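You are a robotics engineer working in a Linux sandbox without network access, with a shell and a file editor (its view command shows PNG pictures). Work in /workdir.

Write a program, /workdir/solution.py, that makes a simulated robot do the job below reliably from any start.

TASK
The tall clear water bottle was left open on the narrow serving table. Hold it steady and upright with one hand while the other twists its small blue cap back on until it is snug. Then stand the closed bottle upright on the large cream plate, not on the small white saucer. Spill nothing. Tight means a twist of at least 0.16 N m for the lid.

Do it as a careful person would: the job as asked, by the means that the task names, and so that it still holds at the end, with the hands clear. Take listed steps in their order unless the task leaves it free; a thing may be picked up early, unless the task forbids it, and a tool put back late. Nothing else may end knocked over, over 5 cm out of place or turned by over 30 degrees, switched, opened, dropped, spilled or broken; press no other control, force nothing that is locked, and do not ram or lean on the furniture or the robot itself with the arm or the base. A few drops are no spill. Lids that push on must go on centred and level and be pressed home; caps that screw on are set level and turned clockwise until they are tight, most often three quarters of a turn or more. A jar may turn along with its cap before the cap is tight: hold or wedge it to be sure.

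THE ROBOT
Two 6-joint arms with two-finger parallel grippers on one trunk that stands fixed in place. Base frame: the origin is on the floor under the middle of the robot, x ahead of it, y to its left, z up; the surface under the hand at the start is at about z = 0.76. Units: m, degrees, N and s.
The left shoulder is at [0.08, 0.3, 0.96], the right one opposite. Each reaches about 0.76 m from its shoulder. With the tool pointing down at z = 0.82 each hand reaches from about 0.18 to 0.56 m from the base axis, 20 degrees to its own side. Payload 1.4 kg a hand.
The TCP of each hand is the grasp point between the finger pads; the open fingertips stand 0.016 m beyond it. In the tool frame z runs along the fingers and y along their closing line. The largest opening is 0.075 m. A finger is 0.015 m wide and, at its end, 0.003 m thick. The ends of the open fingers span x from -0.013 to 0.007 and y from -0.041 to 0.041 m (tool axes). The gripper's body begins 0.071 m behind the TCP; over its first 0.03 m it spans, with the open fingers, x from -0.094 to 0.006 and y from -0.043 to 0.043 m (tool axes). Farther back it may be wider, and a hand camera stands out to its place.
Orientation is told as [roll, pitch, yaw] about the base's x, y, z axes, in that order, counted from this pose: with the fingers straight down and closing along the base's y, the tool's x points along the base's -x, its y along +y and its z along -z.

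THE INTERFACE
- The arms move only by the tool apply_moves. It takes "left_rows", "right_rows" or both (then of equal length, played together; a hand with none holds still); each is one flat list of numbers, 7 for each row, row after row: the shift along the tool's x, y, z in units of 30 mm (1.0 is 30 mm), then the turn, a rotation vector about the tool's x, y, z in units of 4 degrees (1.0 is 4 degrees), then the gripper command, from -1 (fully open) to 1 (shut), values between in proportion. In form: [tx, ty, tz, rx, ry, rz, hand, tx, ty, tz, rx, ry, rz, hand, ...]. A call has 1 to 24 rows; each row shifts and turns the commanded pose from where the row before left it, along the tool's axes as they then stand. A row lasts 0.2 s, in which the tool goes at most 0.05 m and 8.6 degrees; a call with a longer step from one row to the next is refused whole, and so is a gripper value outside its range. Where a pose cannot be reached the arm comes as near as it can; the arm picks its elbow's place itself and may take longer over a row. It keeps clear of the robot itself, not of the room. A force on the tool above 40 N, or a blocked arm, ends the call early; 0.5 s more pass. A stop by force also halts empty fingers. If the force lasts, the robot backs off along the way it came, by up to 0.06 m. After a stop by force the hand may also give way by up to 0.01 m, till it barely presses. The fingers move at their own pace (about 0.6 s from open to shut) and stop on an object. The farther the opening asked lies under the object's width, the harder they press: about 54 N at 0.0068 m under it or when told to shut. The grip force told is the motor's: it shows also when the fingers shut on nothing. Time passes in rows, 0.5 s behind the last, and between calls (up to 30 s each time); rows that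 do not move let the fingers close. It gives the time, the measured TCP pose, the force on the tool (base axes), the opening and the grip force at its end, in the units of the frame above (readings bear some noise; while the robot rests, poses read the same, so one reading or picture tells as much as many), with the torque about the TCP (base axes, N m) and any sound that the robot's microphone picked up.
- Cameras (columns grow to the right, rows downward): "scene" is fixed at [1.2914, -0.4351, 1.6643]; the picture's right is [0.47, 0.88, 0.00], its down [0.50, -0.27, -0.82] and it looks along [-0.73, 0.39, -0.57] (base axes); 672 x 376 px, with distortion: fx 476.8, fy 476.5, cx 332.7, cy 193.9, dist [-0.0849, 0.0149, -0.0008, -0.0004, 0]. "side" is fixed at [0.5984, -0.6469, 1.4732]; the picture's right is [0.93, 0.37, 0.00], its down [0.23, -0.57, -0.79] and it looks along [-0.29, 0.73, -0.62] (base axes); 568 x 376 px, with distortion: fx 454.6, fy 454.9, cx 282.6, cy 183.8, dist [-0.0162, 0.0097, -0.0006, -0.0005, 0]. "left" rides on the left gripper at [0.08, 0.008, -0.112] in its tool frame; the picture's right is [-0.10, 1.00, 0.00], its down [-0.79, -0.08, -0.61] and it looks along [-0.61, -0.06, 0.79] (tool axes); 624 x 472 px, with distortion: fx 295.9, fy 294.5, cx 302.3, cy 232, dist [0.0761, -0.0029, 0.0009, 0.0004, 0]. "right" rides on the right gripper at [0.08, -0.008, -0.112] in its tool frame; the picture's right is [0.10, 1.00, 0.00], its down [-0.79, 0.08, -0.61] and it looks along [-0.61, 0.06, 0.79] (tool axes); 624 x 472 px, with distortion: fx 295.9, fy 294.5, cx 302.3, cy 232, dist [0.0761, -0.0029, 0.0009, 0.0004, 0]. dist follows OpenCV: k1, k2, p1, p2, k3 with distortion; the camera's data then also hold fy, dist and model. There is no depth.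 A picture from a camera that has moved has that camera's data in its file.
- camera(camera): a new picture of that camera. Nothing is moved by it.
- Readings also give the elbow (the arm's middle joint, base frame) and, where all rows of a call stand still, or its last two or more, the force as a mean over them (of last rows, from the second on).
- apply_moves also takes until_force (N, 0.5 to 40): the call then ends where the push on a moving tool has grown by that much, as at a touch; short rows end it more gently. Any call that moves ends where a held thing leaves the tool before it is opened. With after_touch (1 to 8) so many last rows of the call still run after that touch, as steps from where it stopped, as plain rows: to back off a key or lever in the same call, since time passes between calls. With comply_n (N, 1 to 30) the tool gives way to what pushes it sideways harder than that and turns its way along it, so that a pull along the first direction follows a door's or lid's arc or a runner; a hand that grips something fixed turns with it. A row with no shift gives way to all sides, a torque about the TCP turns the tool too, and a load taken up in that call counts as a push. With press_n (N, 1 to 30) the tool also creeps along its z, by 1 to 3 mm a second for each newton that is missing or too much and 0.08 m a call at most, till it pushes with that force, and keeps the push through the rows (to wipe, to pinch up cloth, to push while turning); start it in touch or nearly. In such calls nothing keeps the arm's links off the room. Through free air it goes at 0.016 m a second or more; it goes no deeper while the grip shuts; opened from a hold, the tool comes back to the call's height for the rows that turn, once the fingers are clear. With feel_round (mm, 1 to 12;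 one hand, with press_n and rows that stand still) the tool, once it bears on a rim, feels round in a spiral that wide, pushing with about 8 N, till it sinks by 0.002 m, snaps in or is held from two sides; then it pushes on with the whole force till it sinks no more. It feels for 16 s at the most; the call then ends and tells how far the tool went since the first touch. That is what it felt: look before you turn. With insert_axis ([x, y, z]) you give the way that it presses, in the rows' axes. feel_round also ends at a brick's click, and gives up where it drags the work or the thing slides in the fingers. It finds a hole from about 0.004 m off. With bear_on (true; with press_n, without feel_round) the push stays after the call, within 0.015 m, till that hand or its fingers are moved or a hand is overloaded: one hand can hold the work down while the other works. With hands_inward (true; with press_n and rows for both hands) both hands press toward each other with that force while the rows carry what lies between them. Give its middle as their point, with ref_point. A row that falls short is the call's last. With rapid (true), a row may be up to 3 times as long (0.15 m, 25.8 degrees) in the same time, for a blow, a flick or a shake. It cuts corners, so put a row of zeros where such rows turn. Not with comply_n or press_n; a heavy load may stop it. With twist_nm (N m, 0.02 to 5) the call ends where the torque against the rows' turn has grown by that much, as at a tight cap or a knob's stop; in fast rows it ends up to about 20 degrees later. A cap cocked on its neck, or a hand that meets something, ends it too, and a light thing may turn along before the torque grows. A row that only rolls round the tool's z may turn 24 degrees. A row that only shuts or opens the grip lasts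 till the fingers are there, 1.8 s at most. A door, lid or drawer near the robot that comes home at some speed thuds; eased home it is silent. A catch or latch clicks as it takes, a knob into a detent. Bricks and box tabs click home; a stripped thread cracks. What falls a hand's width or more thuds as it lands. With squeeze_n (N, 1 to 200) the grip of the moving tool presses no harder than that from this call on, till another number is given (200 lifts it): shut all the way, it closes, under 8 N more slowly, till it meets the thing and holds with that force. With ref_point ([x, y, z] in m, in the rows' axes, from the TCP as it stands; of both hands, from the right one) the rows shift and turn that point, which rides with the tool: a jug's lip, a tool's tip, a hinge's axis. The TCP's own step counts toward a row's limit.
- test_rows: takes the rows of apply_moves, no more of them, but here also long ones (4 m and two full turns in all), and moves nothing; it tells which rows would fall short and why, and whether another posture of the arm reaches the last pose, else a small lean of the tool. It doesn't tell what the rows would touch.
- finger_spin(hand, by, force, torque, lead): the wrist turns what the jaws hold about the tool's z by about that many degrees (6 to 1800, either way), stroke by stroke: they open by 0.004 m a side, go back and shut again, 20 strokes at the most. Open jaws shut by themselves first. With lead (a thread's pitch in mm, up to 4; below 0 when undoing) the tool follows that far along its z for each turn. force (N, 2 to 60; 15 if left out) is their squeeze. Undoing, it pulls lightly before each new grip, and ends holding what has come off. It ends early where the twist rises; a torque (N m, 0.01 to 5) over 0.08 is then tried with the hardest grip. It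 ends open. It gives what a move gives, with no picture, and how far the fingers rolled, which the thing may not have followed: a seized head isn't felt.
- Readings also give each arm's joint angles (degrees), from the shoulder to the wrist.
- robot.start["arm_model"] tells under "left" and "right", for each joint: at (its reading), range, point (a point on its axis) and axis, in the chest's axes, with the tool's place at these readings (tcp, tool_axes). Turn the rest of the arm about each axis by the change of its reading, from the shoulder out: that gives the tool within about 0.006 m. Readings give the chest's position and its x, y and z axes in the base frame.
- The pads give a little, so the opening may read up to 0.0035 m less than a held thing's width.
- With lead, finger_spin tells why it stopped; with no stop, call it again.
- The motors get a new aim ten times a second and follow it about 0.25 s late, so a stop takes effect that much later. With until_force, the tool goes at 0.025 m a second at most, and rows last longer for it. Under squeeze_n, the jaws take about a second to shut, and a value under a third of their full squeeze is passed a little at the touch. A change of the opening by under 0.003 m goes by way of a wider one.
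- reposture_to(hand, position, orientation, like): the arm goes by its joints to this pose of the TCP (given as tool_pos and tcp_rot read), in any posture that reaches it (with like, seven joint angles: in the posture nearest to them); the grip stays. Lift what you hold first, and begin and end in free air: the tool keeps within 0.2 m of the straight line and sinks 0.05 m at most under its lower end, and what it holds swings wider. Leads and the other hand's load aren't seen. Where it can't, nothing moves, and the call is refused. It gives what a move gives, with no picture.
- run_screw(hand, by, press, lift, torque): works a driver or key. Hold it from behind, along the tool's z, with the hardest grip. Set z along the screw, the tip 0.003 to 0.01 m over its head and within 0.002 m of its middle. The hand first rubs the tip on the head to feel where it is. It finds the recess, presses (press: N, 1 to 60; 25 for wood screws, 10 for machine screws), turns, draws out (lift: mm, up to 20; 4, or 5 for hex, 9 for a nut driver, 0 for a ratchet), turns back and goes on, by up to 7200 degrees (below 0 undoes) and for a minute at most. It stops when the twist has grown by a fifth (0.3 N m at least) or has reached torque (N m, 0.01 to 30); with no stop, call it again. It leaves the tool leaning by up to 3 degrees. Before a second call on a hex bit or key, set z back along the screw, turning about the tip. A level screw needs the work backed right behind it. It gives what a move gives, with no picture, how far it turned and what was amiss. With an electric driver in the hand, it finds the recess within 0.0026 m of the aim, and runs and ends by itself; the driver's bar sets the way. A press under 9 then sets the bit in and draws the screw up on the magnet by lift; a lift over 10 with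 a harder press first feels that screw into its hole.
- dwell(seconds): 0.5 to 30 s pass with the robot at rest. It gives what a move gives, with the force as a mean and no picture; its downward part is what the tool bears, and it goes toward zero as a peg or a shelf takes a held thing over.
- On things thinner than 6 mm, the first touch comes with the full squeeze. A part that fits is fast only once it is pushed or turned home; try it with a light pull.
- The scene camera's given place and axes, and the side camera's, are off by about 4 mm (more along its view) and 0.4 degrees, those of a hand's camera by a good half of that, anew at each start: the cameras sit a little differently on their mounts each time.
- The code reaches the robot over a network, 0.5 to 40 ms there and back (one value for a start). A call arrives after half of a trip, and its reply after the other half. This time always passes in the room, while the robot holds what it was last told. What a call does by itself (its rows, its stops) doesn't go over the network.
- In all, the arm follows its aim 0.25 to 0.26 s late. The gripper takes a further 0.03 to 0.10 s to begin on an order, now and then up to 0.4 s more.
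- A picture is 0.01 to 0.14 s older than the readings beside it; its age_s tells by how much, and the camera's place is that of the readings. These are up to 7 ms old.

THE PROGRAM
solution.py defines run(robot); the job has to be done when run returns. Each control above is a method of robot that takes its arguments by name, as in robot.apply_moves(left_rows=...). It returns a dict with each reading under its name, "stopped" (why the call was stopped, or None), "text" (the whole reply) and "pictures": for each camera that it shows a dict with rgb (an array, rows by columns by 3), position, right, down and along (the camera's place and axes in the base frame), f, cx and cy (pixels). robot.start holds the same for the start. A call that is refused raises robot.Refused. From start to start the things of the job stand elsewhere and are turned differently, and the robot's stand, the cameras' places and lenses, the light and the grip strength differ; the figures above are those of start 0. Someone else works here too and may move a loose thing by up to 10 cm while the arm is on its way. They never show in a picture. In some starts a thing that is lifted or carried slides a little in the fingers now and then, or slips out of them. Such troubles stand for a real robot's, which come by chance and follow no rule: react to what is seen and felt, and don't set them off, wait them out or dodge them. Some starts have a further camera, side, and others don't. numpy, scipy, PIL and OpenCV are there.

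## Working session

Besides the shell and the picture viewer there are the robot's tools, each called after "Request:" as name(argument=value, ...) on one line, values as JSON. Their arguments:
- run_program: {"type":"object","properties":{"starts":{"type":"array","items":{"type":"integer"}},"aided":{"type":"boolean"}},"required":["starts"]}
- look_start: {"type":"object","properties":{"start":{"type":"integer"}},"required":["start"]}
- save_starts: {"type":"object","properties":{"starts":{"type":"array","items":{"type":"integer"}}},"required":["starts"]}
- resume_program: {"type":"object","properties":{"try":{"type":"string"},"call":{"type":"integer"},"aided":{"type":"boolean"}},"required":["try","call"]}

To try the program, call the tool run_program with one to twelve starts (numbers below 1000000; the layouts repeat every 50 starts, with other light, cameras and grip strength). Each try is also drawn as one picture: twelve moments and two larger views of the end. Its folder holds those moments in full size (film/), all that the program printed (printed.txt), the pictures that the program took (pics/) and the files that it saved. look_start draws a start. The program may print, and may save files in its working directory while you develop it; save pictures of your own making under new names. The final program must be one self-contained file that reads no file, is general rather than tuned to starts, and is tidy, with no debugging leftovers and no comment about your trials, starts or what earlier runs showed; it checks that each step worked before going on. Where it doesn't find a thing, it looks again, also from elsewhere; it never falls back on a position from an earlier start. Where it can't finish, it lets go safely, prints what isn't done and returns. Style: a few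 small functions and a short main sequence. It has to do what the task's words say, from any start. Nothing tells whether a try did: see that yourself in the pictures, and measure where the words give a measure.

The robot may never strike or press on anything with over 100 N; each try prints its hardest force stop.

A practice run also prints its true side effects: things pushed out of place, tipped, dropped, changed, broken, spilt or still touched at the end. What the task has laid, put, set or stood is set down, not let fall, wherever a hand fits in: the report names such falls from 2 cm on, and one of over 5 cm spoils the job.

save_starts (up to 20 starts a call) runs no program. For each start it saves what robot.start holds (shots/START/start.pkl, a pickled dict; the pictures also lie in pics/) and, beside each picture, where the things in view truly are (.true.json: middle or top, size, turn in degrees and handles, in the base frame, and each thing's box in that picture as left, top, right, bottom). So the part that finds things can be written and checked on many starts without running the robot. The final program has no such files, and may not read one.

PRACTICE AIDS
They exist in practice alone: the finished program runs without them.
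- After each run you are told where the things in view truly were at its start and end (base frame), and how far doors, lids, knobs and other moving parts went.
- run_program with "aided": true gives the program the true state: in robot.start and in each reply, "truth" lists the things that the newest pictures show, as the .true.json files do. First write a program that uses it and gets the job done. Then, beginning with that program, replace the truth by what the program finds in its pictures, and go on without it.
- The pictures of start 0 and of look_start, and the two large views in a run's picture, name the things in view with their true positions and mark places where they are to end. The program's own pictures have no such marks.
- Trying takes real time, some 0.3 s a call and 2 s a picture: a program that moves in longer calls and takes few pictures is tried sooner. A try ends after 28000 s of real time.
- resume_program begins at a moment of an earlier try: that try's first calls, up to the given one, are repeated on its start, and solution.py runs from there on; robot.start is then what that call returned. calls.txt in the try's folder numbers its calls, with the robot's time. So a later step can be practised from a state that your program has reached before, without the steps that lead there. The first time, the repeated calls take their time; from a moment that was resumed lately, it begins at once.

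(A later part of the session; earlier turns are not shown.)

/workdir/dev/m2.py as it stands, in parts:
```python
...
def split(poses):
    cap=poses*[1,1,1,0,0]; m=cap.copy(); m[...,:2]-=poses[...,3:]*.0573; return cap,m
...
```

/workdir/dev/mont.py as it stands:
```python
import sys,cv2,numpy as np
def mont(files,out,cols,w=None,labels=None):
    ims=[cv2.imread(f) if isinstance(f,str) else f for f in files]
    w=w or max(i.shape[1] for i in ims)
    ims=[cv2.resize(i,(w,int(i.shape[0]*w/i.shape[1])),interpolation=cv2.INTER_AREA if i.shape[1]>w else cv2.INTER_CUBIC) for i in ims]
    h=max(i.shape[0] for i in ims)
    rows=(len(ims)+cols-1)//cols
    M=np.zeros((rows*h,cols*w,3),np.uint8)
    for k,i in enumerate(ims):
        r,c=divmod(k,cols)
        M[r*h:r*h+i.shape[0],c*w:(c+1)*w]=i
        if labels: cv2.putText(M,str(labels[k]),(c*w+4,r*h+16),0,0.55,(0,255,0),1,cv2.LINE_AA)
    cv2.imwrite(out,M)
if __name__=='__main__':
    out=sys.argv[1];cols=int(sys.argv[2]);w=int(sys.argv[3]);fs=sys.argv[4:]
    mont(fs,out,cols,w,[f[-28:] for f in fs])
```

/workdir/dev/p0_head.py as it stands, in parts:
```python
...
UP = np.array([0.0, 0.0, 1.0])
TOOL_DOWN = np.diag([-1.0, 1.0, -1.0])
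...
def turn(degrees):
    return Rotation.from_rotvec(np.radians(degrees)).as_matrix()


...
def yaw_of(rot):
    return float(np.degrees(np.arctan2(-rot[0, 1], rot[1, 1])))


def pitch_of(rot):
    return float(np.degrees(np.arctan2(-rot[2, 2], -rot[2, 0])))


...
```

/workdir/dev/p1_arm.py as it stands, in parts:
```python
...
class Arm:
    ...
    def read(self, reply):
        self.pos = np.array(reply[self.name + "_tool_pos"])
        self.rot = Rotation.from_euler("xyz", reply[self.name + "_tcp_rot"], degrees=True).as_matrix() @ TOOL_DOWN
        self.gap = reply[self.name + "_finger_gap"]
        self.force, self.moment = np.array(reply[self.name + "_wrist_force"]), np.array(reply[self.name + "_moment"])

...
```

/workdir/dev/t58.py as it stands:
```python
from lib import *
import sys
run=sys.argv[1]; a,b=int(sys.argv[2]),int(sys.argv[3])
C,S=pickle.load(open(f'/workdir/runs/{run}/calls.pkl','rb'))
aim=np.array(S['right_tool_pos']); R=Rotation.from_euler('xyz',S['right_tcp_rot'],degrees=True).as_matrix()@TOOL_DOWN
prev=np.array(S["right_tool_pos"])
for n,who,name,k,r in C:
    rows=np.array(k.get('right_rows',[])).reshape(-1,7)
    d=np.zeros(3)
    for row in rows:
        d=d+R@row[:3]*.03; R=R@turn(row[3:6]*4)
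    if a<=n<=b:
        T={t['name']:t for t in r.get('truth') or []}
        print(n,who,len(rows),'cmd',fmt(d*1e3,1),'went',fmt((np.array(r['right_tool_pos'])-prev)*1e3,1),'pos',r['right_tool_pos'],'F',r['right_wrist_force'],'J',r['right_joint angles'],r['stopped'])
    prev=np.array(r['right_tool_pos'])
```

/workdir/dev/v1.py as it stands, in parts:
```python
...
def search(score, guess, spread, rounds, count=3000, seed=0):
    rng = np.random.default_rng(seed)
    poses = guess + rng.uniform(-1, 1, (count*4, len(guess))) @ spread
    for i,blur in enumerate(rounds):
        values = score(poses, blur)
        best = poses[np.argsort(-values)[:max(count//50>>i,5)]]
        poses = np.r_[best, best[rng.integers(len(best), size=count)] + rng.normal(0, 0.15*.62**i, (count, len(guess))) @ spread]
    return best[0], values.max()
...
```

```bash
cd /workdir/runs; ls | tail -30; cat 070_*6003*/notes.txt | cut -c1-250 | head -150
```

```text
069_start424
069_start440
069_start449
069_start463
069_start478
069_start96
070_start6000
070_start6001
070_start6002
070_start6003
070_start6004
070_start6005
070_start6006
070_start6007
070_start6008
070_start6009
070_start6010
070_start6011
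071_start6012
071_start6013
071_start6014
071_start6015
071_start6016
071_start6017
071_start6018
071_start6019
071_start6020
071_start6021
071_start6022
071_start6023
[20 p6] survey [-0,-8] [2,-2] [3,-2]
[25 p9] hover right [2,0,0] B[526,-334,866]t0 C[480,-460,766]t0y-90
[27 p10] first 0.89 [-7,20,-39] [4.200,-3.300] B[526,-334,866]t0 C[480,-460,766]t0y-90
[30 p11] close 0.92 [-3,16,-41] [6.600,-3.600] B[526,-334,866]t0 C[480,-460,766]t0y-90
[34 p12] close 0.94 [-1,13,-35] [6.400,-3.600] B[526,-334,866]t0 C[480,-460,766]t0y-90
[37 p13] close 0.92 [-3,13,-35] [7.200,-3.600] B[526,-334,866]t0 C[480,-460,766]t0y-90
[42 p13] before B[526,-334,866]t0 C[480,-460,766]t0y-90
[43 p13] grip 63.3 [534,-334,813] B[526,-334,867]t0 C[480,-460,766]t0y-90
[44 p13] carry 0 4.4 [-3,-0,-9] lag [19,-1,35] 63.3 B[524,-335,880]t2 C[480,-460,766]t0y-90
[45 p14] watch 0.55 -6.3 0.0 true 2.6
[46 p14] carry 0.17 4.56 [-4,-1,-11] lag [21,1,38] 63.3 B[515,-301,878]t2 C[480,-460,766]t0y-90
[47 p15] watch 0.45 24.1 0.0 true 2.5
[48 p15] carry 0.2 4.8 [-3,-1,-8] lag [20,3,36] 63.3 B[506,-265,880]t2 C[480,-460,766]t0y-90
[49 p16] watch 0.51 24.6 0.0 true 3.2
[50 p16] carry 0.25 4.93 [-2,-1,-8] lag [19,3,35] 63.3 B[493,-230,881]t2 C[480,-460,766]t0y-90
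[51 p17] watch 0.44 15.5 0.0 true 2.9
[52 p17] carry 0.33 5.03 [-2,-1,-7] lag [20,5,34] 63.3 B[478,-197,881]t3 C[480,-460,766]t0y-90
[53 p18] watch 0.46 22.7 0.0 true 3.5
[54 p18] carry 0.5 5.11 [-2,0,-6] lag [19,5,33] 63.3 B[460,-165,881]t3 C[480,-460,766]t0y-90
[55 p19] watch 0.43 23.4 0.0 true 4.3
[56 p19] carry 1.0 5.16 [-0,0,-6] lag [17,6,31] 63.3 B[442,-136,881]t3 C[480,-460,766]t0y-90
[57 p20] watch 0.43 3.1 0.0 true 4.8
[58 p20] set down [2,2,7] 4 63.3 B[443,-133,867]t3 C[480,-460,766]t0y-90
[68 p23] hover left [12,8,0] B[446,-138,866]t0 C[480,-460,766]t0y-90
[70 p24] first 0.84 [-3,0,33] [-2.600,1.100] B[446,-138,866]t0 C[480,-460,766]t0y-90
[73 p25] close 0.97 [-6,0,33] [-4.600,2.600] B[446,-138,866]t0 C[480,-460,766]t0y-90
[77 p26] close 1.0 [-5,-2,33] [-5.100,3.800] B[446,-138,866]t0 C[480,-460,766]t0y-90
[84 p26] before B[446,-138,866]t0 C[480,-460,766]t0y-90
[85 p26] grip 63.4 [429,-145,882] B[444,-139,867]t1 C[480,-460,766]t0y-90
[88 p27] cap 0.96 [-22,19,1] [5.700,-4.900] 74 B[444,-139,867]t1 C[480,-460,766]t0y-90
[89 p27] cap hover 74
[90 p28] cap 0.93 [5,-2,-6] [4.800,-5.200] 73 B[444,-139,867]t1 C[480,-460,766]t0y-90
[93 p29] cap 0.9 [7,-4,-1] [5.300,-4.100] 74 B[444,-139,867]t1 C[480,-460,766]t0y-90
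[98 p30] cap 0.88 [2,-2,-0] [4.600,-4.200] 74 B[444,-139,867]t1 C[480,-460,766]t0y-90
[102 p30] cap low [-2,1,-1] B[444,-139,867]t1 C[480,-460,766]t0y-90
[103 p30] cap grip 74 28.8 2.6 -3.4 -0.8 B[444,-139,867]t1 C[487,-460,767]t1y-90
[107 p31] neck 0.81 [3.4,-8.8,2.1] [2,-1,-4] B[445,-139,867]t1 C[442,-131,1015]t1y-48
[108 p32] in hand 0.78 [8.1,1.3,2.6] B[445,-139,867]t1 C[442,-131,1015]t1y-48
[113 p33] in hand 0.78 [8.2,1.1,3.0] B[445,-139,867]t1 C[435,-139,1011]t2y-48
[113 p33] neck_open 0.82 [0.5,-1.5,-0.1]
[115 p34] in hand 0.75 [8.0,1.5,3.6] B[445,-139,867]t1 C[435,-139,996]t2y-48
[115 p34] neck_open 0.83 [2.4,0.1,-0.9]
[121 p35] rest 0.73 off [-1.0,1.7] true [-2.9,3.4] moved [0.4,0.1,-0.6] B[445,-139,867]t0 C[441,-137,979]t2y-48
[125 p36] rest 0.78 off [-0.4,-1.5] true [-2.2,-0.1] moved [-0.4,-0.1,0.6] B[445,-139,867]t0 C[443,-140,980]t2y-48
[129 p37] rest 0.77 off [0.6,0.8] true [-0.1,2.2] moved [0.1,-0.2,-0.2] B[445,-139,867]t0 C[444,-137,979]t2y-48
[134 p38] rest 0.78 off [2.4,0.8] true [0.8,1.8] moved [-0.7,-0.1,0.4] B[445,-139,867]t0 C[445,-137,980]t2y-48
[138 p39] rest 0.78 off [1.3,0.4] true [0.8,1.8] moved [-0.1,-0.2,0.5] B[445,-139,867]t0 C[445,-137,979]t2y-48
[142 p40] rest 0.81 off [2.9,-2.5] true [1.5,-1.7] moved [0.1,0.2,-1.0] B[445,-139,867]t0 C[447,-140,980]t2y-48
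[146 p41] rest 0.78 off [1.5,0.9] true [-0.1,2.2] moved [0.3,-0.2,0.4] B[446,-139,867]t0 C[445,-137,979]t2y-48
[150 p42] rest 0.79 off [2.3,-0.2] true [0.8,1.8] moved [-0.8,-0.2,0.9] B[446,-139,867]t0 C[446,-137,979]t2y-48
[154 p43] rest 0.8 off [3.4,-0.0] true [1.7,1.5] moved [0.4,-0.1,-0.7] B[446,-139,867]t0 C[447,-137,980]t2y-48
[158 p43] SEATED after 9 want [-0.2,-1.0] B[445,-139,867]t1 C[444,-138,973]t1y-48
[159 p44] neck_capped 0.75 [-4.5,-1.0,5.2]
[159 p44] ranges 78 [66.000,-29.000] -49.24
[160 p44] stroke False 39.52 [0.16] 29.0 B[444,-141,867]t2 C[443,-145,973]t2y-86
[165 p45] neck_capped 0.89 [0.9,-6.2,0.4]
[169 p46] neck_capped 0.89 [1.9,-1.0,0.4]
[174 p47] neck_capped 0.9 [0.6,0.4,-0.3]
[176 p47] stroke False 92.76 [0.18] 30.3 B[442,-145,868]t6 C[442,-156,973]t6y-178
[181 p48] neck_capped 0.88 [-0.8,-6.1,0.9]
[186 p49] neck_capped 0.88 [3.0,-0.2,-0.0]
[187 p49] TROUBLE the cap was not gripped again B[445,-142,868]t6 C[451,-151,972]t6y147
[191 p49] ranges 78 [70.000,-30.000] -49.24
[195 p50] neck_capped 0.92 [-2.6,-2.9,4.0]
[198 p51] neck_capped 0.88 [6.8,-2.4,-4.6]
[203 p52] neck_capped 0.88 [3.0,-0.1,0.4]
[208 p53] neck_capped 0.87 [-0.7,-0.3,0.5]
[213 p54] neck_capped 0.88 [-0.2,0.2,-0.3]
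[218 p54] TROUBLE the cap was not gripped again B[446,-142,868]t7 C[454,-151,972]t7y112
[222 p54] ranges 78 [70.000,-30.000] -49.24
[227 p55] neck_capped 0.92 [-1.0,-0.8,1.8]
[230 p56] neck_capped 0.88 [7.5,-4.5,-4.1]
[235 p57] neck_capped 0.88 [3.1,1.3,-0.8]
[240 p58] neck_capped 0.88 [-0.4,0.8,-1.0]
[245 p59] neck_capped 0.88 [-0.6,-0.0,0.4]
[250 p59] TROUBLE the cap was not gripped again B[446,-142,869]t7 C[454,-152,972]t7y79
[254 p59] ranges 78 [70.000,-25.000] -49.24
[258 p60] neck_capped 0.92 [1.8,-0.4,-2.3]
[261 p61] neck_capped 0.88 [7.1,-3.6,-2.4]
[266 p62] neck_capped 0.88 [3.7,1.2,-2.0]
[271 p63] neck_capped 0.88 [-0.4,-0.3,0.2]
[276 p64] neck_capped 0.87 [-0.2,-1.5,1.9]
[277 p64] TROUBLE the cap was not gripped again B[446,-142,869]t8 C[456,-153,971]t8y59
[281 p64] ranges 78 [70.000,-25.000] -49.24
[285 p65] neck_capped 0.92 [2.4,-0.3,-0.5]
[288 p66] neck_capped 0.88 [6.6,-4.1,-1.2]
[292 p67] neck_capped 0.86 [2.9,0.3,-1.3]
[297 p68] neck_capped 0.87 [-0.1,-0.0,0.9]
[302 p69] neck_capped 0.87 [-0.3,0.9,-1.8]
[307 p69] TROUBLE the cap was not gripped again B[447,-142,869]t8 C[457,-153,971]t8y56
[311 p69] ranges 78 [69.000,-26.000] -49.24
[316 p70] neck_capped 0.92 [0.3,-0.5,0.3]
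[319 p71] neck_capped 0.87 [6.2,-4.7,-0.8]
[324 p72] neck_capped 0.87 [2.8,1.0,-1.4]
[325 p72] TROUBLE the cap was not gripped again B[446,-142,869]t9 C[457,-154,971]t9y51
[329 p72] ranges 78 [69.000,-26.000] -49.24
[334 p73] neck_capped 0.91 [0.1,-1.3,2.6]
[337 p74] neck_capped 0.88 [6.3,-4.8,-2.2]
[342 p75] neck_capped 0.86 [3.7,1.9,-3.1]
[347 p76] neck_capped 0.85 [0.1,0.6,-0.1]
[361 p76] stroke True 34.49 [0.07,0.09,0.08,0.05,0.07,0.09,0.05,0.06,0.07,0.07,0.08,0.08,-0.01] 0.2 B[447,-142,869]t10 C[459,-154,971]t10y49
[366 p77] neck_capped 0.86 [0.5,-0.1,6.2]
[370 p78] neck_capped 0.87 [0.7,1.8,-2.3]
[375 p79] neck_capped 0.86 [0.2,-0.2,0.8]
[376 p79] TROUBLE the cap was not gripped again B[448,-141,869]t13 C[464,-157,970]t13y49
[380 p79] ranges 78 [68.000,-27.000] -49.24
[385 p80] neck_capped 0.88 [-4.1,1.5,7.5]
[388 p81] neck_capped 0.82 [7.3,-5.0,-2.1]
[393 p82] neck_capped 0.85 [1.5,-1.4,1.5]
[398 p83] neck_capped 0.85 [-0.2,-0.6,0.5]
[399 p83] TROUBLE the cap was not gripped again B[448,-141,869]t13 C[465,-159,970]t13y48
[403 p83] ranges 78 [69.000,-26.000] -49.24
[408 p84] neck_capped 0.88 [-0.4,-1.4,-3.7]
[411 p85] neck_capped 0.82 [7.5,-5.3,1.6]
[416 p86] neck_capped 0.84 [1.4,-1.3,1.5]
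[418 p87] neck_capped 0.84 [-0.1,-0.9,0.6]
[423 p88] neck_capped 0.85 [-0.1,-0.4,0.5]
[424 p88] TROUBLE the cap was not gripped again B[447,-142,869]t13 C[463,-160,970]t13y48
[428 p88] ranges 78 [68.000,-27.000] -49.24
[433 p89] neck_capped 0.87 [0.7,0.3,-0.6]
[436 p90] neck_capped 0.81 [6.0,-6.3,3.1]
[439 p91] neck_capped 0.83 [1.6,-2.1,1.7]
[444 p92] neck_capped 0.85 [0.4,0.2,0.5]
[445 p92] TROUBLE the cap was not gripped again B[447,-142,869]t13 C[463,-160,970]t13y48
[449 p92] ranges 78 [68.000,-27.000] -49.24
[454 p93] neck_capped 0.87 [-0.9,-0.7,1.3]
[457 p94] neck_capped 0.82 [7.1,-5.1,1.8]
[460 p95] neck_capped 0.84 [1.6,-1.9,0.3]
[464 p96] neck_capped 0.85 [-0.0,-0.7,1.4]
[465 p96] TROUBLE the cap was not gripped again B[447,-142,869]t13 C[463,-160,970]t13y48
[469 p96] ranges 78 [68.000,-27.000] -49.24
[474 p97] neck_capped 0.87 [-0.2,0.5,-0.6]
[477 p98] neck_capped 0.81 [7.3,-5.0,0.4]
[480 p99] neck_capped 0.83 [1.3,-2.8,1.8]
[485 p100] neck_capped 0.85 [0.1,0.1,0.8]
[486 p100] TROUBLE the cap was not gripped again B[448,-141,869]t14 C[465,-160,969]t14y48
[490 p100] ranges 78 [68.000,-27.000] -49.24
[495 p101] neck_capped 0.86 [-0.4,-1.6,4.1]
[498 p102] neck_capped 0.81 [8.6,-5.3,-1.9]
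[503 p103] neck_capped 0.83 [1.4,-1.2,2.4]
[507 p104] neck_capped 0.83 [0.6,-0.2,-0.3]
[508 p104] TROUBLE the cap was not gripped again B[447,-142,869]t14 C[464,-161,969]t14y48
[512 p104] ranges 78 [68.000,-27.000] -49.24
[517 p105] neck_capped 0.86 [1.2,0.6,-3.1]
[520 p106] neck_capped 0.81 [7.4,-5.2,-0.6]
[525 p107] neck_capped 0.82 [1.6,-2.3,3.1]
[529 p108] neck_capped 0.83 [-0.5,-1.9,3.1]
[533 p109] neck_capped 0.84 [-0.3,0.2,-0.5]
[534 p109] TROUBLE the cap was not gripped again B[447,-142,869]t14 C[464,-161,969]t14y48
[538 p109] ranges 78 [68.000,-27.000] -49.24
```

```bash
cd /workdir/dev; cat show.py; python show.py ../runs/070_start6003 3 624 47 49 54 59 64 76; python t58.py ../runs/070_start6003 170 190 2>&1 | cut -c1-220
```

```text
import sys,pickle; sys.path.insert(0,'/workdir/dev')
from mont import mont
run=sys.argv[1]; cols=int(sys.argv[2]); w=int(sys.argv[3]); sel=sys.argv[4:]
L=pickle.load(open(f'{run}/log.pkl','rb'))
idx=[i for i in range(len(L)) if not sel or str(i) in sel or L[i][0] in sel]
print([(i,L[i][0],L[i][1]) for i in range(len(L))])
mont([L[i][2]['pictures'][L[i][1]]['rgb'][:,:,::-1].copy() for i in idx],'/workdir/dev/o.png',cols,w,[f'{i} {L[i][0]} {L[i][1]}' for i in idx])
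[(0, 'survey', 'scene'), (1, 'survey', 'side'), (2, 'survey', 'right'), (3, 'survey', 'right'), (4, 'survey', 'right'), (5, 'survey', 'left'), (6, 'survey', 'left'), (7, 'face_bottle', 'right'), (8, 'face_bottle', 'scene'), (9, 'face_bottle', 'side'), (10, 'take_bottle', 'right'), (11, 'take_bottle', 'right'), (12, 'take_bottle', 'right'), (13, 'take_bottle', 'right'), (14, 'watch_grip', 'right'), (15, 'watch_grip', 'right'), (16, 'watch_grip', 'right'), (17, 'watch_grip', 'right'), (18, 'watch_grip', 'right'), (19, 'watch_grip', 'right'), (20, 'watch_grip', 'right'), (21, 'face_bottle', 'left'), (22, 'face_bottle', 'scene'), (23, 'face_bottle', 'side'), (24, 'take_bottle', 'left'), (25, 'take_bottle', 'left'), (26, 'take_bottle', 'left'), (27, 'find_cap', 'right'), (28, 'find_cap', 'right'), (29, 'find_cap', 'right'), (30, 'find_cap', 'right'), (31, 'find_neck', 'right'), (32, 'hover', 'right'), (33, 'hover', 'right'), (34, 'hover', 'right'), (35, 'seat_cap', 'right'), (36, 'seat_cap', 'right'), (37, 'seat_cap', 'right'), (38, 'seat_cap', 'right'), (39, 'seat_cap', 'right'), (40, 'seat_cap', 'right'), (41, 'seat_cap', 'right'), (42, 'seat_cap', 'right'), (43, 'seat_cap', 'right'), (44, 'seat_cap', 'right'), (45, 'regrip', 'right'), (46, 'regrip', 'right'), (47, 'regrip', 'right'), (48, 'regrip', 'right'), (49, 'regrip', 'right'), (50, 'tighten_cap', 'right'), (51, 'regrip', 'right'), (52, 'regrip', 'right'), (53, 'regrip', 'right'), (54, 'regrip', 'right'), (55, 'tighten_cap', 'right'), (56, 'regrip', 'right'), (57, 'regrip', 'right'), (58, 'regrip', 'right'), (59, 'regrip', 'right'), (60, 'tighten_cap', 'right'), (61, 'regrip', 'right'), (62, 'regrip', 'right'), (63, 'regrip', 'right'), (64, 'regrip', 'right'), (65, 'tighten_cap', 'right'), (66, 'regrip', 'right'), (67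, 'regrip', 'right'), (68, 'regrip', 'right'), (69, 'regrip', 'right'), (70, 'tighten_cap', 'right'), (71, 'regrip', 'right'), (72, 'regrip', 'right'), (73, 'tighten_cap', 'right'), (74, 'regrip', 'right'), (75, 'regrip', 'right'), (76, 'regrip', 'right'), (77, 'regrip', 'right'), (78, 'regrip', 'right'), (79, 'regrip', 'right'), (80, 'tighten_cap', 'right'), (81, 'regrip', 'right'), (82, 'regrip', 'right'), (83, 'regrip', 'right'), (84, 'tighten_cap', 'right'), (85, 'regrip', 'right'), (86, 'regrip', 'right'), (87, 'regrip', 'right'), (88, 'regrip', 'right'), (89, 'tighten_cap', 'right'), (90, 'regrip', 'right'), (91, 'regrip', 'right'), (92, 'regrip', 'right'), (93, 'tighten_cap', 'right'), (94, 'regrip', 'right'), (95, 'regrip', 'right'), (96, 'regrip', 'right'), (97, 'tighten_cap', 'right'), (98, 'regrip', 'right'), (99, 'regrip', 'right'), (100, 'regrip', 'right'), (101, 'tighten_cap', 'right'), (102, 'regrip', 'right'), (103, 'regrip', 'right'), (104, 'regrip', 'right'), (105, 'tighten_cap', 'right'), (106, 'regrip', 'right'), (107, 'regrip', 'right'), (108, 'regrip', 'right'), (109, 'regrip', 'right'), (110, 'tighten_cap', 'right'), (111, 'regrip', 'right'), (112, 'regrip', 'right'), (113, 'regrip', 'right'), (114, 'regrip', 'right'), (115, 'tighten_cap', 'right'), (116, 'regrip', 'right'), (117, 'regrip', 'right'), (118, 'regrip', 'right'), (119, 'run', 'scene'), (120, 'run', 'side')]
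170 regrip 2 cmd [-5.1,-1.7,3.4] went [-2.9,-1.2,0.1] pos [0.4326, -0.1644, 0.9848] F [1.7, 0.7, -0.3] J [20.9, 27.8, 0.0, 67.8, 76.3, 81.5, -44.8] None
171 regrip 1 cmd [4.3,0.2,-0.3] went [2.9,0.8,2.2] pos [0.4355, -0.1636, 0.987] F [-4.6, -1.8, -1.9] J [20.8, 28.0, 0.0, 66.8, 76.4, 81.6, -44.8] None
172 regrip 1 cmd [2.0,-0.5,-2.0] went [1.3,-1.4,-0.8] pos [0.4368, -0.165, 0.9862] F [-8.2, -3.1, -4.7] J [20.6, 28.3, 0.0, 66.6, 76.4, 81.6, -45.0] None
173 regrip 1 cmd [1.0,0.6,-1.4] went [1.6,0.3,-1.9] pos [0.4384, -0.1647, 0.9843] F [-3.1, -0.1, -1.5] J [20.4, 29.0, 0.0, 65.9, 76.7, 81.2, -45.0] None
175 regrip 1 cmd [-0.0,-0.0,-0.0] went [0.1,0.0,0.0] pos [0.4385, -0.1647, 0.9843] F [-2.5, 0.1, 0.7] J [20.4, 29.0, 0.0, 65.9, 76.7, 81.2, -45.0] None
176 swing 15 cmd [-8.3,-2.7,-2.0] went [-4.9,2.3,-1.7] pos [0.4336, -0.1624, 0.9826] F [0.2, 1.4, 1.5] J [19.4, 26.5, 0.0, 70.1, 73.8, 98.7, 45.4] None
177 stroke 1 cmd [-3.4,4.1,3.9] went [-1.2,0.2,0.0] pos [0.4324, -0.1622, 0.9826] F [6.5, 3.1, 3.0] J [19.5, 25.6, 0.0, 71.6, 72.7, 98.7, 45.0] None
178 stroke 1 cmd [0.0,-0.0,-0.0] went [-1.4,-0.2,-0.3] pos [0.431, -0.1624, 0.9823] F [3.9, 1.5, 1.4] J [19.6, 25.6, 0.0, 71.5, 73.0, 98.7, 45.1] None
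179 regrip 2 cmd [3.1,2.6,10.7] went [-1.1,0.5,14.2] pos [0.4299, -0.1619, 0.9965] F [-5.0, -2.3, -2.1] J [19.7, 26.7, 0.0, 66.6, 77.5, 98.7, 45.1] None
180 swing 15 cmd [1.8,-4.9,-0.0] went [3.0,-5.9,-1.2] pos [0.4329, -0.1678, 0.9953] F [-7.4, -3.5, -4.5] J [20.5, 27.2, 0.0, 66.2, 77.7, 81.7, -44.7] None
182 regrip 2 cmd [-0.8,-6.1,-8.1] went [-1.1,-4.0,-9.5] pos [0.4318, -0.1718, 0.9858] F [2.4, 1.7, 1.8] J [20.0, 27.0, 0.0, 68.6, 76.3, 81.7, -45.5] None
183 regrip 1 cmd [4.7,0.8,-0.5] went [1.7,-0.4,0.7] pos [0.4335, -0.1722, 0.9865] F [-8.0, -2.3, -4.0] J [19.8, 27.2, 0.0, 68.1, 76.4, 81.4, -46.0] None
184 regrip 1 cmd [3.3,1.2,-1.0] went [4.7,1.0,0.1] pos [0.4382, -0.1712, 0.9866] F [-4.5, -0.7, -3.2] J [19.8, 28.1, 0.0, 66.8, 76.6, 81.4, -46.0] None
185 regrip 1 cmd [-0.4,0.4,-1.1] went [1.0,0.6,-0.2] pos [0.4392, -0.1706, 0.9864] F [-1.4, -0.1, 0.6] J [19.7, 28.1, 0.0, 66.9, 76.2, 81.3, -45.8] None
187 regrip 1 cmd [-0.0,-0.0,-0.0] went [-3.3,2.4,3.9] pos [0.4359, -0.1682, 0.9903] F [3.1, 2.1, 4.3] J [19.8, 27.7, 0.0, 66.5, 76.9, 80.4, -45.7] None
188 back_off 1 cmd [-0.0,-0.0,-0.0] went [1.8,-0.1,-4.0] pos [0.4377, -0.1683, 0.9863] F [-3.5, -0.3, -1.2] J [19.8, 28.5, 0.0, 66.3, 76.9, 80.5, -45.8] None
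189 park 3 cmd [-0.0,-0.0,30.0] went [0.4,-0.4,29.2] pos [0.4381, -0.1687, 1.0155] F [-5.5, -1.0, -3.0] J [19.7, 30.2, 0.0, 56.8, 84.4, 80.5, -45.9] None
190 park 3 cmd [-0.0,-0.0,37.5] went [2.7,-0.4,32.0] pos [0.4408, -0.1691, 1.0475] F [6.7, 1.6, 3.1] J [15.8, 24.3, 0.0, 59.1, 81.0, 71.3, -47.6] None
```

View /workdir/dev/o.png

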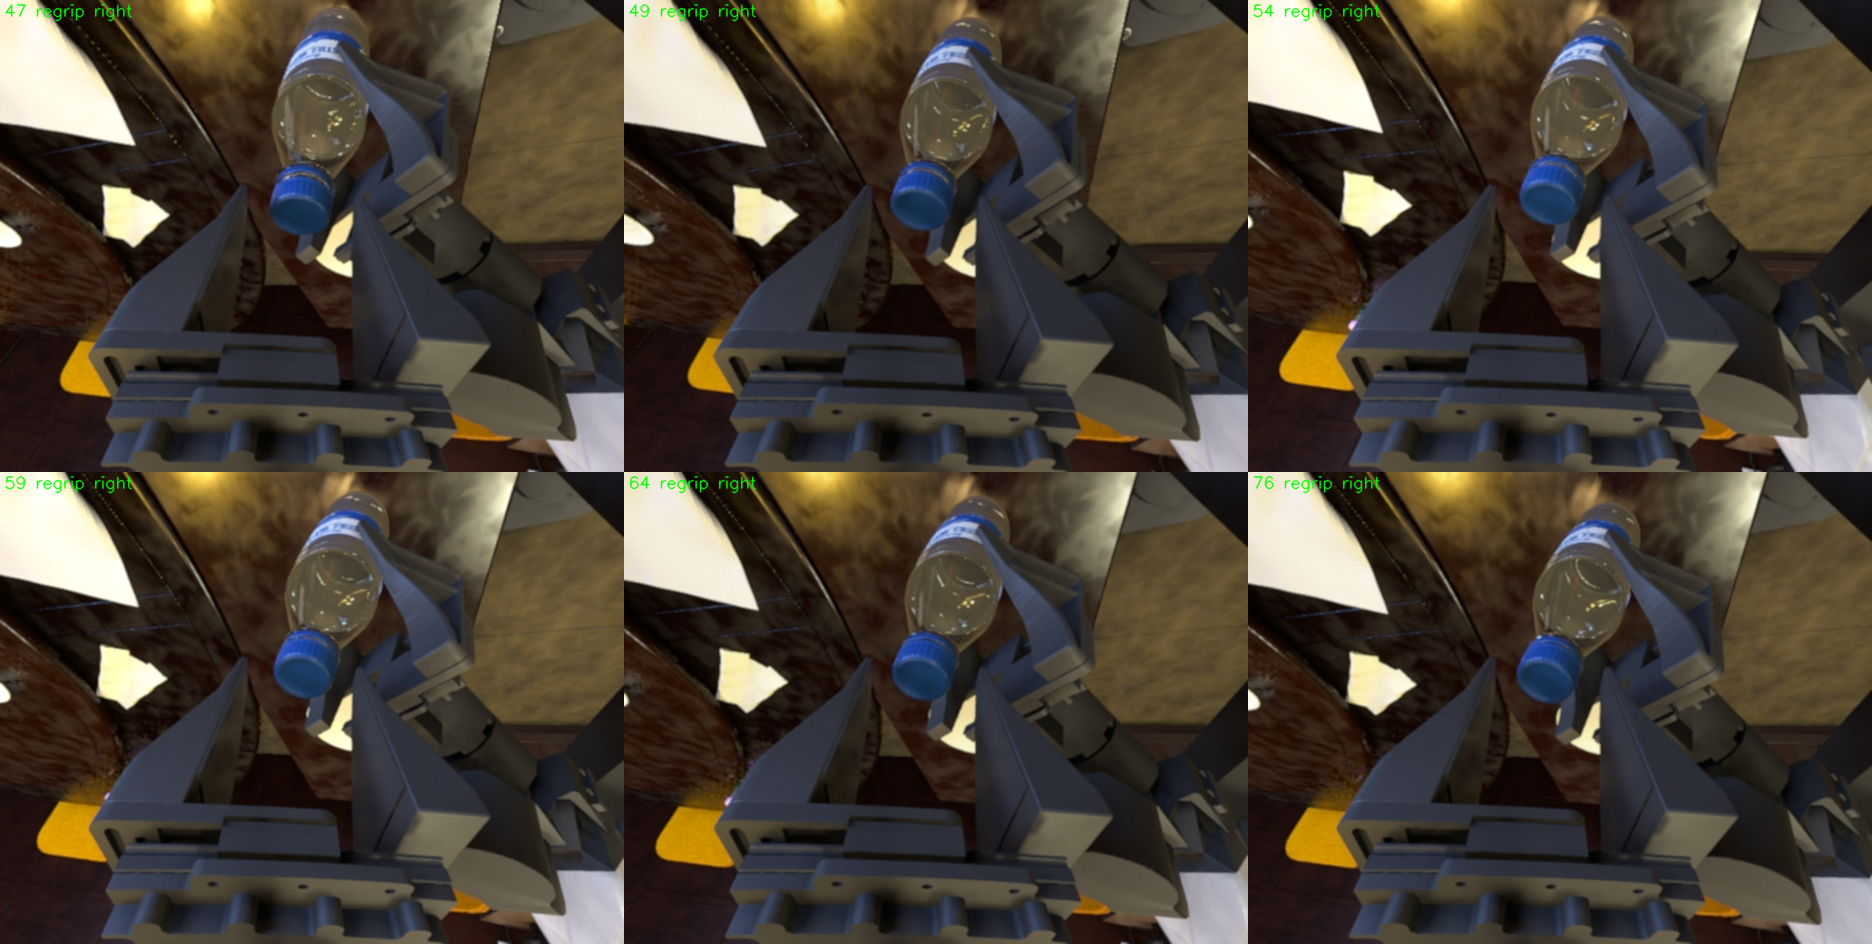

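```bash
cd /workdir/dev; cat lib.py | head -40; cat t58.py; cat > t94.py <<'E'
import sys,glob,pickle,numpy as np
from lib import *
from scipy.spatial.transform import Rotation as R
def rot(r): return R.from_euler('xyz',r['right_tcp_rot'],degrees=True).as_matrix()@TOOL_DOWN
def T(r,n): 
    return next((t for t in r.get('truth') or [] if t['name']==n),None)
rows=[]
for pre in sys.argv[1:]:
  for d in sorted(glob.glob(f'../runs/{pre}_*')):
    try: C,st=pickle.load(open(d+'/calls.pkl','rb'))
    except Exception: continue
    out=[]
    for i,(n,who,name,k,r) in enumerate(C):
        if who in('regrip','take_cap') and k.get('squeeze_n'):
            p=C[i-1][4]; Rm=rot(p); yaw=yaw_of(Rm); ax=turn(yaw*UP)
            a,b=T(p,'lid'),T(r,'lid')
            if a is None or b is None: continue
            dc=(np.array(b['centre'])-a['centre'])@ax*1e3; dh=(np.array(r['right_tool_pos'])-p['right_tool_pos'])@ax*1e3
            out.append((who,pitch_of(Rm),r['right_finger_gap']*1e3,*(dc-dh),*dh))
            rows.append((d,)+out[-1])
    print(d[8:],' | '.join(f"{o[0][0]}{o[1]:.0f} g{o[2]:.1f} [{o[3]:.0f},{o[4]:.0f},{o[5]:.0f}]" for o in out[:5]))
pickle.dump(rows,open('t94.pkl','wb'))
E
timeout 500 python t94.py 069 070 071
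```

```text
import os
os.environ['OMP_NUM_THREADS']=os.environ['OPENBLAS_NUM_THREADS']='1'
import sys,pickle,glob,time; sys.path.insert(0,'/workdir/dev')
for f in ('p0_head','p1_arm','p2_see'): exec(compile(open(f'/workdir/dev/{f}.py').read(),f,'exec'))
from mont import mont
import geo
def fmt(v,n=3): return np.array2string(np.asarray(v,float),precision=n,suppress_small=True,floatmode='fixed',separator=',',max_line_width=200).replace(' ','')
class Rec(View):
    def match(s,c,*a,**k):
        s.curves.append(c); return View.match(s,c,*a,**k)
def curves(view,thing,pose):
    r=Rec(view.lens); r.curves=[]; thing(r,pose[None],1); return r.curves
def draw(view,items,box=None,S=2,gamma=.65,rad=1.5):
    im=cv2.resize(view.lens['rgb'][:,:,::-1].copy(),None,fx=S,fy=S,interpolation=cv2.INTER_CUBIC)
    im=(255*(im/255)**gamma).astype(np.uint8)
    for cs,col in items:
      for c in cs:
        for z in c.ravel():
            if abs(z)<5000: cv2.circle(im,(int(((z.real+.5)*S-.5)*16),int(((z.imag+.5)*S-.5)*16)),int(rad*16),col,-1,cv2.LINE_AA,4)
    if box is not None:
        P=300*S;im=cv2.copyMakeBorder(im,P,P,P,P,0);b=[int(np.clip(x,-290,900))*S+P for x in box];im=im[b[1]:b[3],b[0]:b[2]]
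    return im
def around(view,p,w,h=None):
    z=view.lathe(np.r_[p[:3],0,0][None],0,0,[0])[0,0];h=h or w;return (z.real-w,z.imag-h,z.real+w,z.imag+h)
def log(run): return pickle.load(open(glob.glob(f'/workdir/runs/{run}')[0]+'/log.pkl','rb'))
def runs(pat): return sorted((r.split('/')[-1] for r in glob.glob(f'/workdir/runs/{pat}')),key=lambda r:(r[:3],int(r.split('start')[1])))
NAME={'b':'water bottle','c':'lid','p':'side plate'}
from lib import *
import sys
run=sys.argv[1]; a,b=int(sys.argv[2]),int(sys.argv[3])
C,S=pickle.load(open(f'/workdir/runs/{run}/calls.pkl','rb'))
aim=np.array(S['right_tool_pos']); R=Rotation.from_euler('xyz',S['right_tcp_rot'],degrees=True).as_matrix()@TOOL_DOWN
prev=np.array(S["right_tool_pos"])
for n,who,name,k,r in C:
    rows=np.array(k.get('right_rows',[])).reshape(-1,7)
    d=np.zeros(3)
    for row in rows:
        d=d+R@row[:3]*.03; R=R@turn(row[3:6]*4)
    if a<=n<=b:
        T={t['name']:t for t in r.get('truth') or []}
        print(n,who,len(rows),'cmd',fmt(d*1e3,1),'went',fmt((np.array(r['right_tool_pos'])-prev)*1e3,1),'pos',r['right_tool_pos'],'F',r['right_wrist_force'],'J',r['right_joint angles'],r['stopped'])
    prev=np.array(r['right_tool_pos'])
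069_start1101 t78 g30.9 [-1,4,1] | t78 g30.5 [-1,3,1] | r84 g30.5 [-1,1,0] | r84 g30.8 [-1,-1,0] | r84 g30.8 [0,2,2]
069_start268 t62 g30.4 [-0,-0,1] | t62 g30.5 [-0,0,1] | t62 g30.5 [-0,-1,1] | t62 g30.4 [-3,-0,0] | t62 g30.4 [-1,-1,1]
069_start272 t42 g30.9 [-0,-3,1] | t41 g31.0 [-0,-2,1] | r42 g30.8 [0,-3,0] | r42 g30.8 [-0,-4,2] | r42 g30.8 [-0,-4,1]
069_start3213 t41 g30.6 [0,-5,1] | t42 g30.4 [-0,-4,1] | r42 g30.7 [-0,-3,0] | r42 g30.7 [-0,-3,-1] | r42 g30.3 [-0,-3,-0]
069_start3603 t74 g30.5 [-0,1,1] | t74 g30.5 [0,1,1] | r84 g31.5 [-0,-0,-2] | r84 g31.7 [-0,0,0] | r84 g31.3 [0,0,0]
069_start403 t74 g30.6 [0,1,1] | t74 g30.7 [-2,1,1] | r84 g31.2 [-1,1,0] | r84 g31.3 [-0,2,0] | r84 g30.9 [0,1,-0]
069_start424 t42 g30.5 [-1,-2,1] | t41 g30.3 [-1,-1,-0] | r42 g30.4 [-0,-0,-0] | r42 g30.3 [-1,-1,2] | r42 g30.7 [-0,-0,-1]
069_start440 t82 g30.7 [0,-1,1] | t82 g30.8 [1,-1,1] | r90 g30.7 [-1,1,0] | r90 g30.8 [-1,1,-1] | r90 g30.8 [2,2,-0]
069_start449 t50 g30.2 [-2,-2,-0] | t50 g30.5 [-1,-4,1] | r42 g31.1 [1,-4,1] | r42 g31.5 [-1,-3,-0] | r42 g30.5 [-1,-2,2]
069_start463 t41 g30.2 [-0,-2,1] | t42 g30.3 [0,-3,1] | r42 g30.5 [-0,-0,-0] | r42 g30.6 [-0,0,0] | r42 g30.4 [0,0,-3]
069_start478 t74 g30.5 [-0,-1,1] | t74 g30.7 [0,1,1] | r84 g31.3 [-1,3,0] | r84 g31.3 [-0,4,0] | r84 g30.9 [-0,4,1]
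069_start96 t42 g30.4 [0,-1,1] | t41 g30.6 [-0,-2,1] | r42 g31.1 [2,-1,1] | r42 g30.9 [0,0,0] | r42 g31.0 [-1,-0,0]
070_start6000 t62 g30.4 [-0,-2,1] | r66 g30.4 [-1,-3,1] | r66 g30.3 [-0,-2,-3] | r66 g30.7 [-1,-1,2] | r66 g30.3 [0,-1,1]
070_start6001 t74 g30.6 [-0,-3,1] | r84 g30.4 [0,-2,-0] | r84 g31.0 [-0,-1,0] | r84 g30.3 [-0,-2,-1]
070_start6002 t62 g30.7 [-0,4,1] | r66 g30.4 [-1,1,-1] | r66 g30.8 [-1,0,1] | r66 g30.5 [-1,1,0] | r66 g30.5 [1,1,1]
070_start6003 t74 g28.8 [1,1,2] | r78 g30.2 [-0,0,0] | r78 g0.2 [1,-8,-5] | r78 g0.0 [-1,-5,-4] | r77 g0.0 [0,-8,-2]
070_start6004 t66 g30.4 [-0,2,1] | r72 g30.5 [1,3,5] | r72 g30.4 [-0,2,1] | r72 g30.5 [0,2,1] | r72 g30.6 [1,2,1]
070_start6005 t78 g31.2 [-0,-3,1] | r84 g30.3 [-0,-1,-1] | r84 g30.4 [-1,-1,0] | r85 g30.3 [0,-1,1]
070_start6006 t59 g30.7 [-0,0,1] | r66 g30.3 [-1,-0,-1] | r66 g30.4 [0,-1,1] | r66 g30.3 [-1,0,0] | r66 g30.6 [2,-0,1]
070_start6007 t82 g31.1 [-1,0,1] | r90 g31.0 [0,2,0] | r90 g30.6 [1,1,-1] | r90 g30.5 [1,2,0]
070_start6008 t54 g30.7 [0,1,1] | r54 g30.5 [0,-1,-0] | r54 g31.0 [0,1,1] | r54 g30.2 [-0,-1,1] | r54 g30.9 [-0,1,2]
070_start6009 t66 g30.6 [-0,-2,1] | r72 g30.8 [1,-2,0] | r72 g30.6 [0,-1,2] | r72 g30.6 [-1,-0,1]
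070_start6010 t70 g30.6 [-1,-2,1] | r78 g30.8 [0,-2,0] | r78 g30.7 [0,1,-1] | r78 g30.7 [1,-2,-2]
070_start6011 t65 g30.6 [-1,3,1] | r72 g31.0 [-0,2,-0] | r72 g30.4 [-0,1,-0] | r72 g30.5 [-1,3,-1]
071_start6012 t74 g30.7 [-3,0,1] | r78 g30.1 [-1,1,-0] | r78 g30.4 [-1,-0,0] | r78 g30.4 [0,1,-1]
071_start6013 t46 g30.6 [-1,-3,1] | r42 g30.5 [0,-2,0] | r42 g30.1 [-1,-0,-1] | r42 g30.6 [1,-3,4] | r42 g30.5 [-1,-2,-0]
071_start6014 t74 g30.6 [-1,-2,1] | r84 g30.7 [-0,-0,0] | r84 g30.5 [-0,-2,0] | r84 g30.5 [-1,-2,-1]
071_start6015 t62 g30.5 [-0,-0,1] | r66 g30.2 [-0,-2,0] | r66 g30.4 [-0,-0,-2] | r66 g30.9 [-0,0,-0] | r66 g30.4 [1,0,-1]
071_start6016 t74 g30.7 [-0,-1,0] | r85 g30.5 [1,-0,-0] | r84 g30.8 [-0,2,0] | r84 g30.4 [0,2,-1]
071_start6017 t54 g30.7 [-0,-2,1] | r54 g30.4 [0,-1,1] | r54 g30.6 [-0,-1,-1] | r54 g30.5 [-1,-2,-4] | r54 g30.7 [1,-2,4]
071_start6018 t62 g30.6 [1,-2,1] | r66 g30.7 [0,1,2] | r66 g30.5 [-0,-3,-3] | r66 g30.7 [-1,0,0] | r66 g30.6 [0,-2,4]
071_start6019 t78 g31.0 [-0,2,1] | r90 g31.0 [-0,1,1] | r90 g30.4 [-0,1,-1]
071_start6020 t74 g30.7 [0,-0,1] | r84 g30.5 [0,0,-0] | r84 g30.8 [-0,1,2] | r84 g30.5 [0,1,1]
071_start6021 t58 g30.6 [-1,4,1] | r54 g30.2 [-0,-0,-0] | r54 g30.6 [0,-0,0] | r54 g30.4 [-1,0,-1] | r54 g30.9 [1,0,3]
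071_start6022 t42 g30.3 [0,-2,1] | r42 g30.7 [1,-2,3] | r42 g30.4 [-0,-4,-2] | r42 g30.7 [0,-2,-0] | r42 g30.8 [-2,-4,2]
071_start6023 t66 g29.6 [1,-2,1] | r78 g30.8 [0,-2,4] | r78 g30.2 [1,-3,-3] | r78 g30.1 [-3,-2,-4]
```

```bash
cd /workdir/dev; cat x_depth.py; grep -l "depth" ../runs/*/printed.txt ../runs/*/notes.txt 2>/dev/null | head -20
```

```text
def take_cap(arm, foot, bottle):
    point_at_cap(arm, foot, 0.08, bottle)
    foot, rot = find_cap(arm, foot, 0.04), arm.goal_rot
    for clearance in (0.027, 0.016, 0.016, 0.016):
        arm.reach(pinch(foot, rot, clearance), speed=0.1)
        before, foot = foot, find_cap(arm, foot, 0.02)
        if clearance < 0.02 and np.linalg.norm(foot - before) < 0.005:
            break
    ax=turn(yaw_of(rot)*UP)
    for rep in range(2):
        arm.reach(pinch(foot, rot, 0.003), speed=0.04)
        a0=arm.aim; out=[]
        for k in range(8):
            tip=arm.pos+arm.rot@FINGERTIP-(pinch(foot,rot,0)+rot@FINGERTIP)
            out.append(f"{m1(tip@ax)}F{arm.force[2]:.0f}p{pitch_of(arm.rot)-pitch_of(rot):.1f}")
            if k<7 and arm.glide(arm.aim - 0.003 * UP, arm.aim_rot, speed=0.025): break
        note('DEPTH',round(pitch_of(rot)),round(apart(foot,arm.base),2),' '.join(out),show=True)
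        arm.look()
        arm.glide(a0,arm.aim_rot,speed=0.04)
        tip=arm.pos+arm.rot@FINGERTIP-(pinch(foot,rot,0)+rot@FINGERTIP); note('  back',m1(tip@ax),show=True)
        arm.reach(pinch(foot, rot, 0.016), speed=0.1)
        f2=find_cap(arm, foot, 0.02); note('  refit',m1((f2-foot)@ax),show=True); foot=f2
    raise SystemExit
_att=attempt
def run(robot):
    job=Job(robot)
    try:
        for _ in range(8):
            if not attempt(job.next_step()): attempt(job.back_off)
    except SystemExit: pass
```

```bash
cd /workdir/dev; cat > t95.py <<'E'
import sys,glob,re
for pre in sys.argv[1:]:
  for d in sorted(glob.glob(f'../runs/{pre}_*')):
    try: L=open(d+'/notes.txt').read().split('\n')
    except: continue
    st=[l for l in L if ' stroke ' in l]
    pitch=[re.search(r'ranges (\d+)',l).group(1) for l in L if ' ranges ' in l][:1]
    print(d[8:],pitch,[int(re.search(r'B\[[^\]]*\]t(\d+)',l).group(1)) for l in st],[round(float(l.split()[4])) for l in st])
E
python t95.py 067 068 069 070 071; grep -n "SEATED\|stroke" ../runs/070_start6001/notes.txt ../runs/070_start6000/notes.txt ../runs/070_start6007/notes.txt ../runs/071_start6013/notes.txt ../runs/070_start6004/notes.txt ../runs/071_start6023/notes.txt| cut -c1-150 | grep -A1 SEATED
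```

```text
067_start3213 ['42'] [1, 1, 2, 2, 2, 2, 2] [37, 44, 44, 44, 44, 44, 28]
067_start3603 ['84'] [1, 2, 3, 2] [33, 109, 109, 23]
068_start1101 [] [] []
068_start259 [] [] []
068_start268 [] [] []
068_start272 [] [] []
068_start3603 [] [] []
068_start424 [] [] []
068_start435 [] [] []
068_start440 [] [] []
068_start449 [] [] []
068_start463 [] [] []
068_start478 [] [] []
068_start96 [] [] []
069_start1101 ['84'] [1, 1, 2, 2] [48, 109, 114, 4]
069_start268 ['66'] [0, 0, 1, 1, 0] [9, 70, 70, 70, 47]
069_start272 ['42'] [1, 1, 1, 0, 1, 1] [8, 54, 54, 54, 54, 40]
069_start3213 ['42'] [1, 2, 2, 3, 3, 3, 3] [37, 45, 44, 44, 44, 43, 18]
069_start3603 ['84'] [1, 2, 3, 2] [38, 109, 108, 20]
069_start403 ['84'] [1, 4, 5, 4] [34, 108, 109, 33]
069_start424 ['42'] [0, 0, 0, 1, 1, 0, 1, 0, 0] [5, 35, 34, 34, 34, 34, 35, 34, 30]
069_start440 ['90'] [1, 1, 1, 1] [70, 99, 103, 5]
069_start449 ['42'] [0, 1, 1, 2, 1, 1] [8, 60, 59, 60, 59, 23]
069_start463 ['42'] [1, 1, 2, 2, 3, 2, 2] [36, 44, 43, 44, 44, 43, 23]
069_start478 ['84'] [2, 4, 5, 3] [40, 109, 108, 20]
069_start96 ['42'] [0, 1, 1, 1, 1, 1] [0, 54, 55, 55, 55, 52]
070_start6000 ['66'] [0, 0, 0, 0, 0] [20, 70, 70, 69, 45]
070_start6001 ['84'] [0, 1, 1, 1] [40, 104, 104, 26]
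070_start6002 ['66'] [0, 1, 1, 1, 0, 0] [9, 64, 64, 64, 64, 16]
070_start6003 ['78'] [2, 6, 10] [40, 93, 34]
070_start6004 ['72'] [1, 2, 2, 2, 1] [25, 74, 74, 74, 24]
070_start6005 ['84'] [1, 1, 1, 1] [65, 99, 98, 11]
070_start6006 ['66'] [0, 1, 1, 1, 1, 0] [5, 64, 65, 64, 69, 6]
070_start6007 ['90'] [1, 2, 3, 2] [70, 99, 103, 5]
070_start6008 ['54'] [1, 1, 1, 1, 1, 1] [9, 60, 60, 60, 60, 21]
070_start6009 ['72'] [0, 0, 1, 1] [30, 85, 84, 74]
070_start6010 ['78'] [0, 2, 3, 3] [39, 95, 95, 38]
070_start6011 ['72'] [0, 2, 2, 2] [15, 84, 84, 85]
071_start6012 ['78'] [0, 0, 1, 0] [35, 94, 94, 51]
071_start6013 ['42'] [1, 1, 1, 2, 2, 1] [30, 54, 55, 54, 54, 27]
071_start6014 ['84'] [1, 2, 2, 2] [45, 110, 113, 7]
071_start6015 ['66'] [0, 0, 0, 0, 0] [14, 64, 65, 64, 65]
071_start6016 ['84'] [0, 1, 1, 0] [34, 103, 104, 36]
071_start6017 ['54'] [0, 1, 1, 1, 2, 2] [14, 60, 60, 60, 59, 20]
071_start6018 ['66'] [0, 1, 0, 0, 0] [10, 70, 70, 70, 52]
071_start6019 ['90'] [1, 2, 3] [58, 109, 100]
071_start6020 ['84'] [1, 1, 2, 1] [49, 109, 114, 4]
071_start6021 ['54'] [1, 2, 3, 3, 3, 4] [4, 61, 60, 61, 60, 22]
071_start6022 ['42'] [0, 1, 2, 3, 2, 1, 1] [10, 49, 49, 49, 50, 48, 20]
071_start6023 ['78'] [0, 2, 2, 0] [23, 90, 89, 70]
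../runs/070_start6001/notes.txt:36:[109 p30] SEATED after 6 want [-0.5,-0.8] B[423,-171,867]t0 C[423,-170,973]t1y-63
../runs/070_start6001/notes.txt:39:[111 p31] stroke False 40.24 [0.11] 30.6 B[423,-171,867]t0 C[423,-171,973]t0y-103
--
../runs/070_start6000/notes.txt:25:[97 p24] SEATED after 3 want [-0.2,0.0] B[449,-40,867]t0 C[449,-40,973]t0y-65
../runs/070_start6000/notes.txt:28:[99 p25] stroke False 19.65 [0.12] 30.4 B[449,-40,867]t0 C[449,-40,973]t0y-84
--
../runs/070_start6007/notes.txt:27:[106 p26] SEATED after 6 want [-1.0,-0.2] B[354,-138,867]t0 C[354,-139,973]t0y-63
../runs/070_start6007/notes.txt:30:[108 p27] stroke False 69.91 [0.08] 31.1 B[353,-140,867]t1 C[353,-143,973]t2y-133
--
../runs/071_start6013/notes.txt:49:[172 p45] SEATED after 1 want [0.8,0.0] B[412,154,867]t0 C[412,154,973]t0y-30
../runs/071_start6013/notes.txt:52:[174 p46] stroke False 30.34 [0.05] 30.5 B[413,154,867]t1 C[413,153,973]t1y-60
--
../runs/070_start6004/notes.txt:40:[128 p34] SEATED after 4 want [-0.5,0.2] B[474,-83,867]t0 C[474,-83,973]t1y-69
../runs/070_start6004/notes.txt:43:[130 p35] stroke False 25.08 [0.16] 30.5 B[473,-84,867]t1 C[473,-87,973]t2y-94
--
../runs/071_start6023/notes.txt:30:[121 p29] SEATED after 8 want [-0.8,0.0] B[450,-123,867]t0 C[450,-123,973]t0y-61
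../runs/071_start6023/notes.txt:33:[123 p30] stroke False 23.33 [0.08] 29.7 B[450,-123,867]t0 C[450,-123,973]t0y-85
```

```bash
cd /workdir/dev; cat x_tight.py | head -50; head -5 ../runs/070_start6003/calls.txt; sed -n '158,163p' ../runs/070_start6003/calls.txt | cut -c1-200
```

```text
def run(robot):
    robot.start.update(robot.dwell(seconds=.5))
    arm=Arm(robot,'right'); arm.grip=1
    mouth=arm.pos-pinch(np.zeros(3),arm.rot,-0.005)
    arm.fingers(-0.4); swing(arm,mouth,10); out=[]
    for i in range(5):
        swing(arm,mouth,-2.0); out.append(arm.moment[2])
    print('free air',fmt(out,2))
    arm.fingers(1,squeeze_n=SQ); print('gap',arm.gap,SPY.last['right_finger_force'])
    out=[]
    for i in range(30):
        swing(arm,mouth,-2.0); arm.look()
        out.append(f"{yaw_of(arm.aim_rot):.0f}/{yaw_of(arm.rot):.1f}/{SPY.T['lid']['yaw']:.0f}/{SPY.T['water bottle']['yaw']:.0f}:{arm.moment[2]:.2f}")
        if arm.moment[2]>1.3: break
    print('cmd/hand/lid/bottle:moment',' '.join(out))
SQ=50
1 1.2 s apply_moves
2 3.3 s apply_moves
3 5.9 s apply_moves
4 7.1 s apply_moves
5 9.1 s apply_moves
158 206.4 s apply_moves
159 206.4 s camera
160 210.7 s apply_moves
161 211.4 s apply_moves
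162 212.4 s apply_moves
163 213.6 s apply_moves
```

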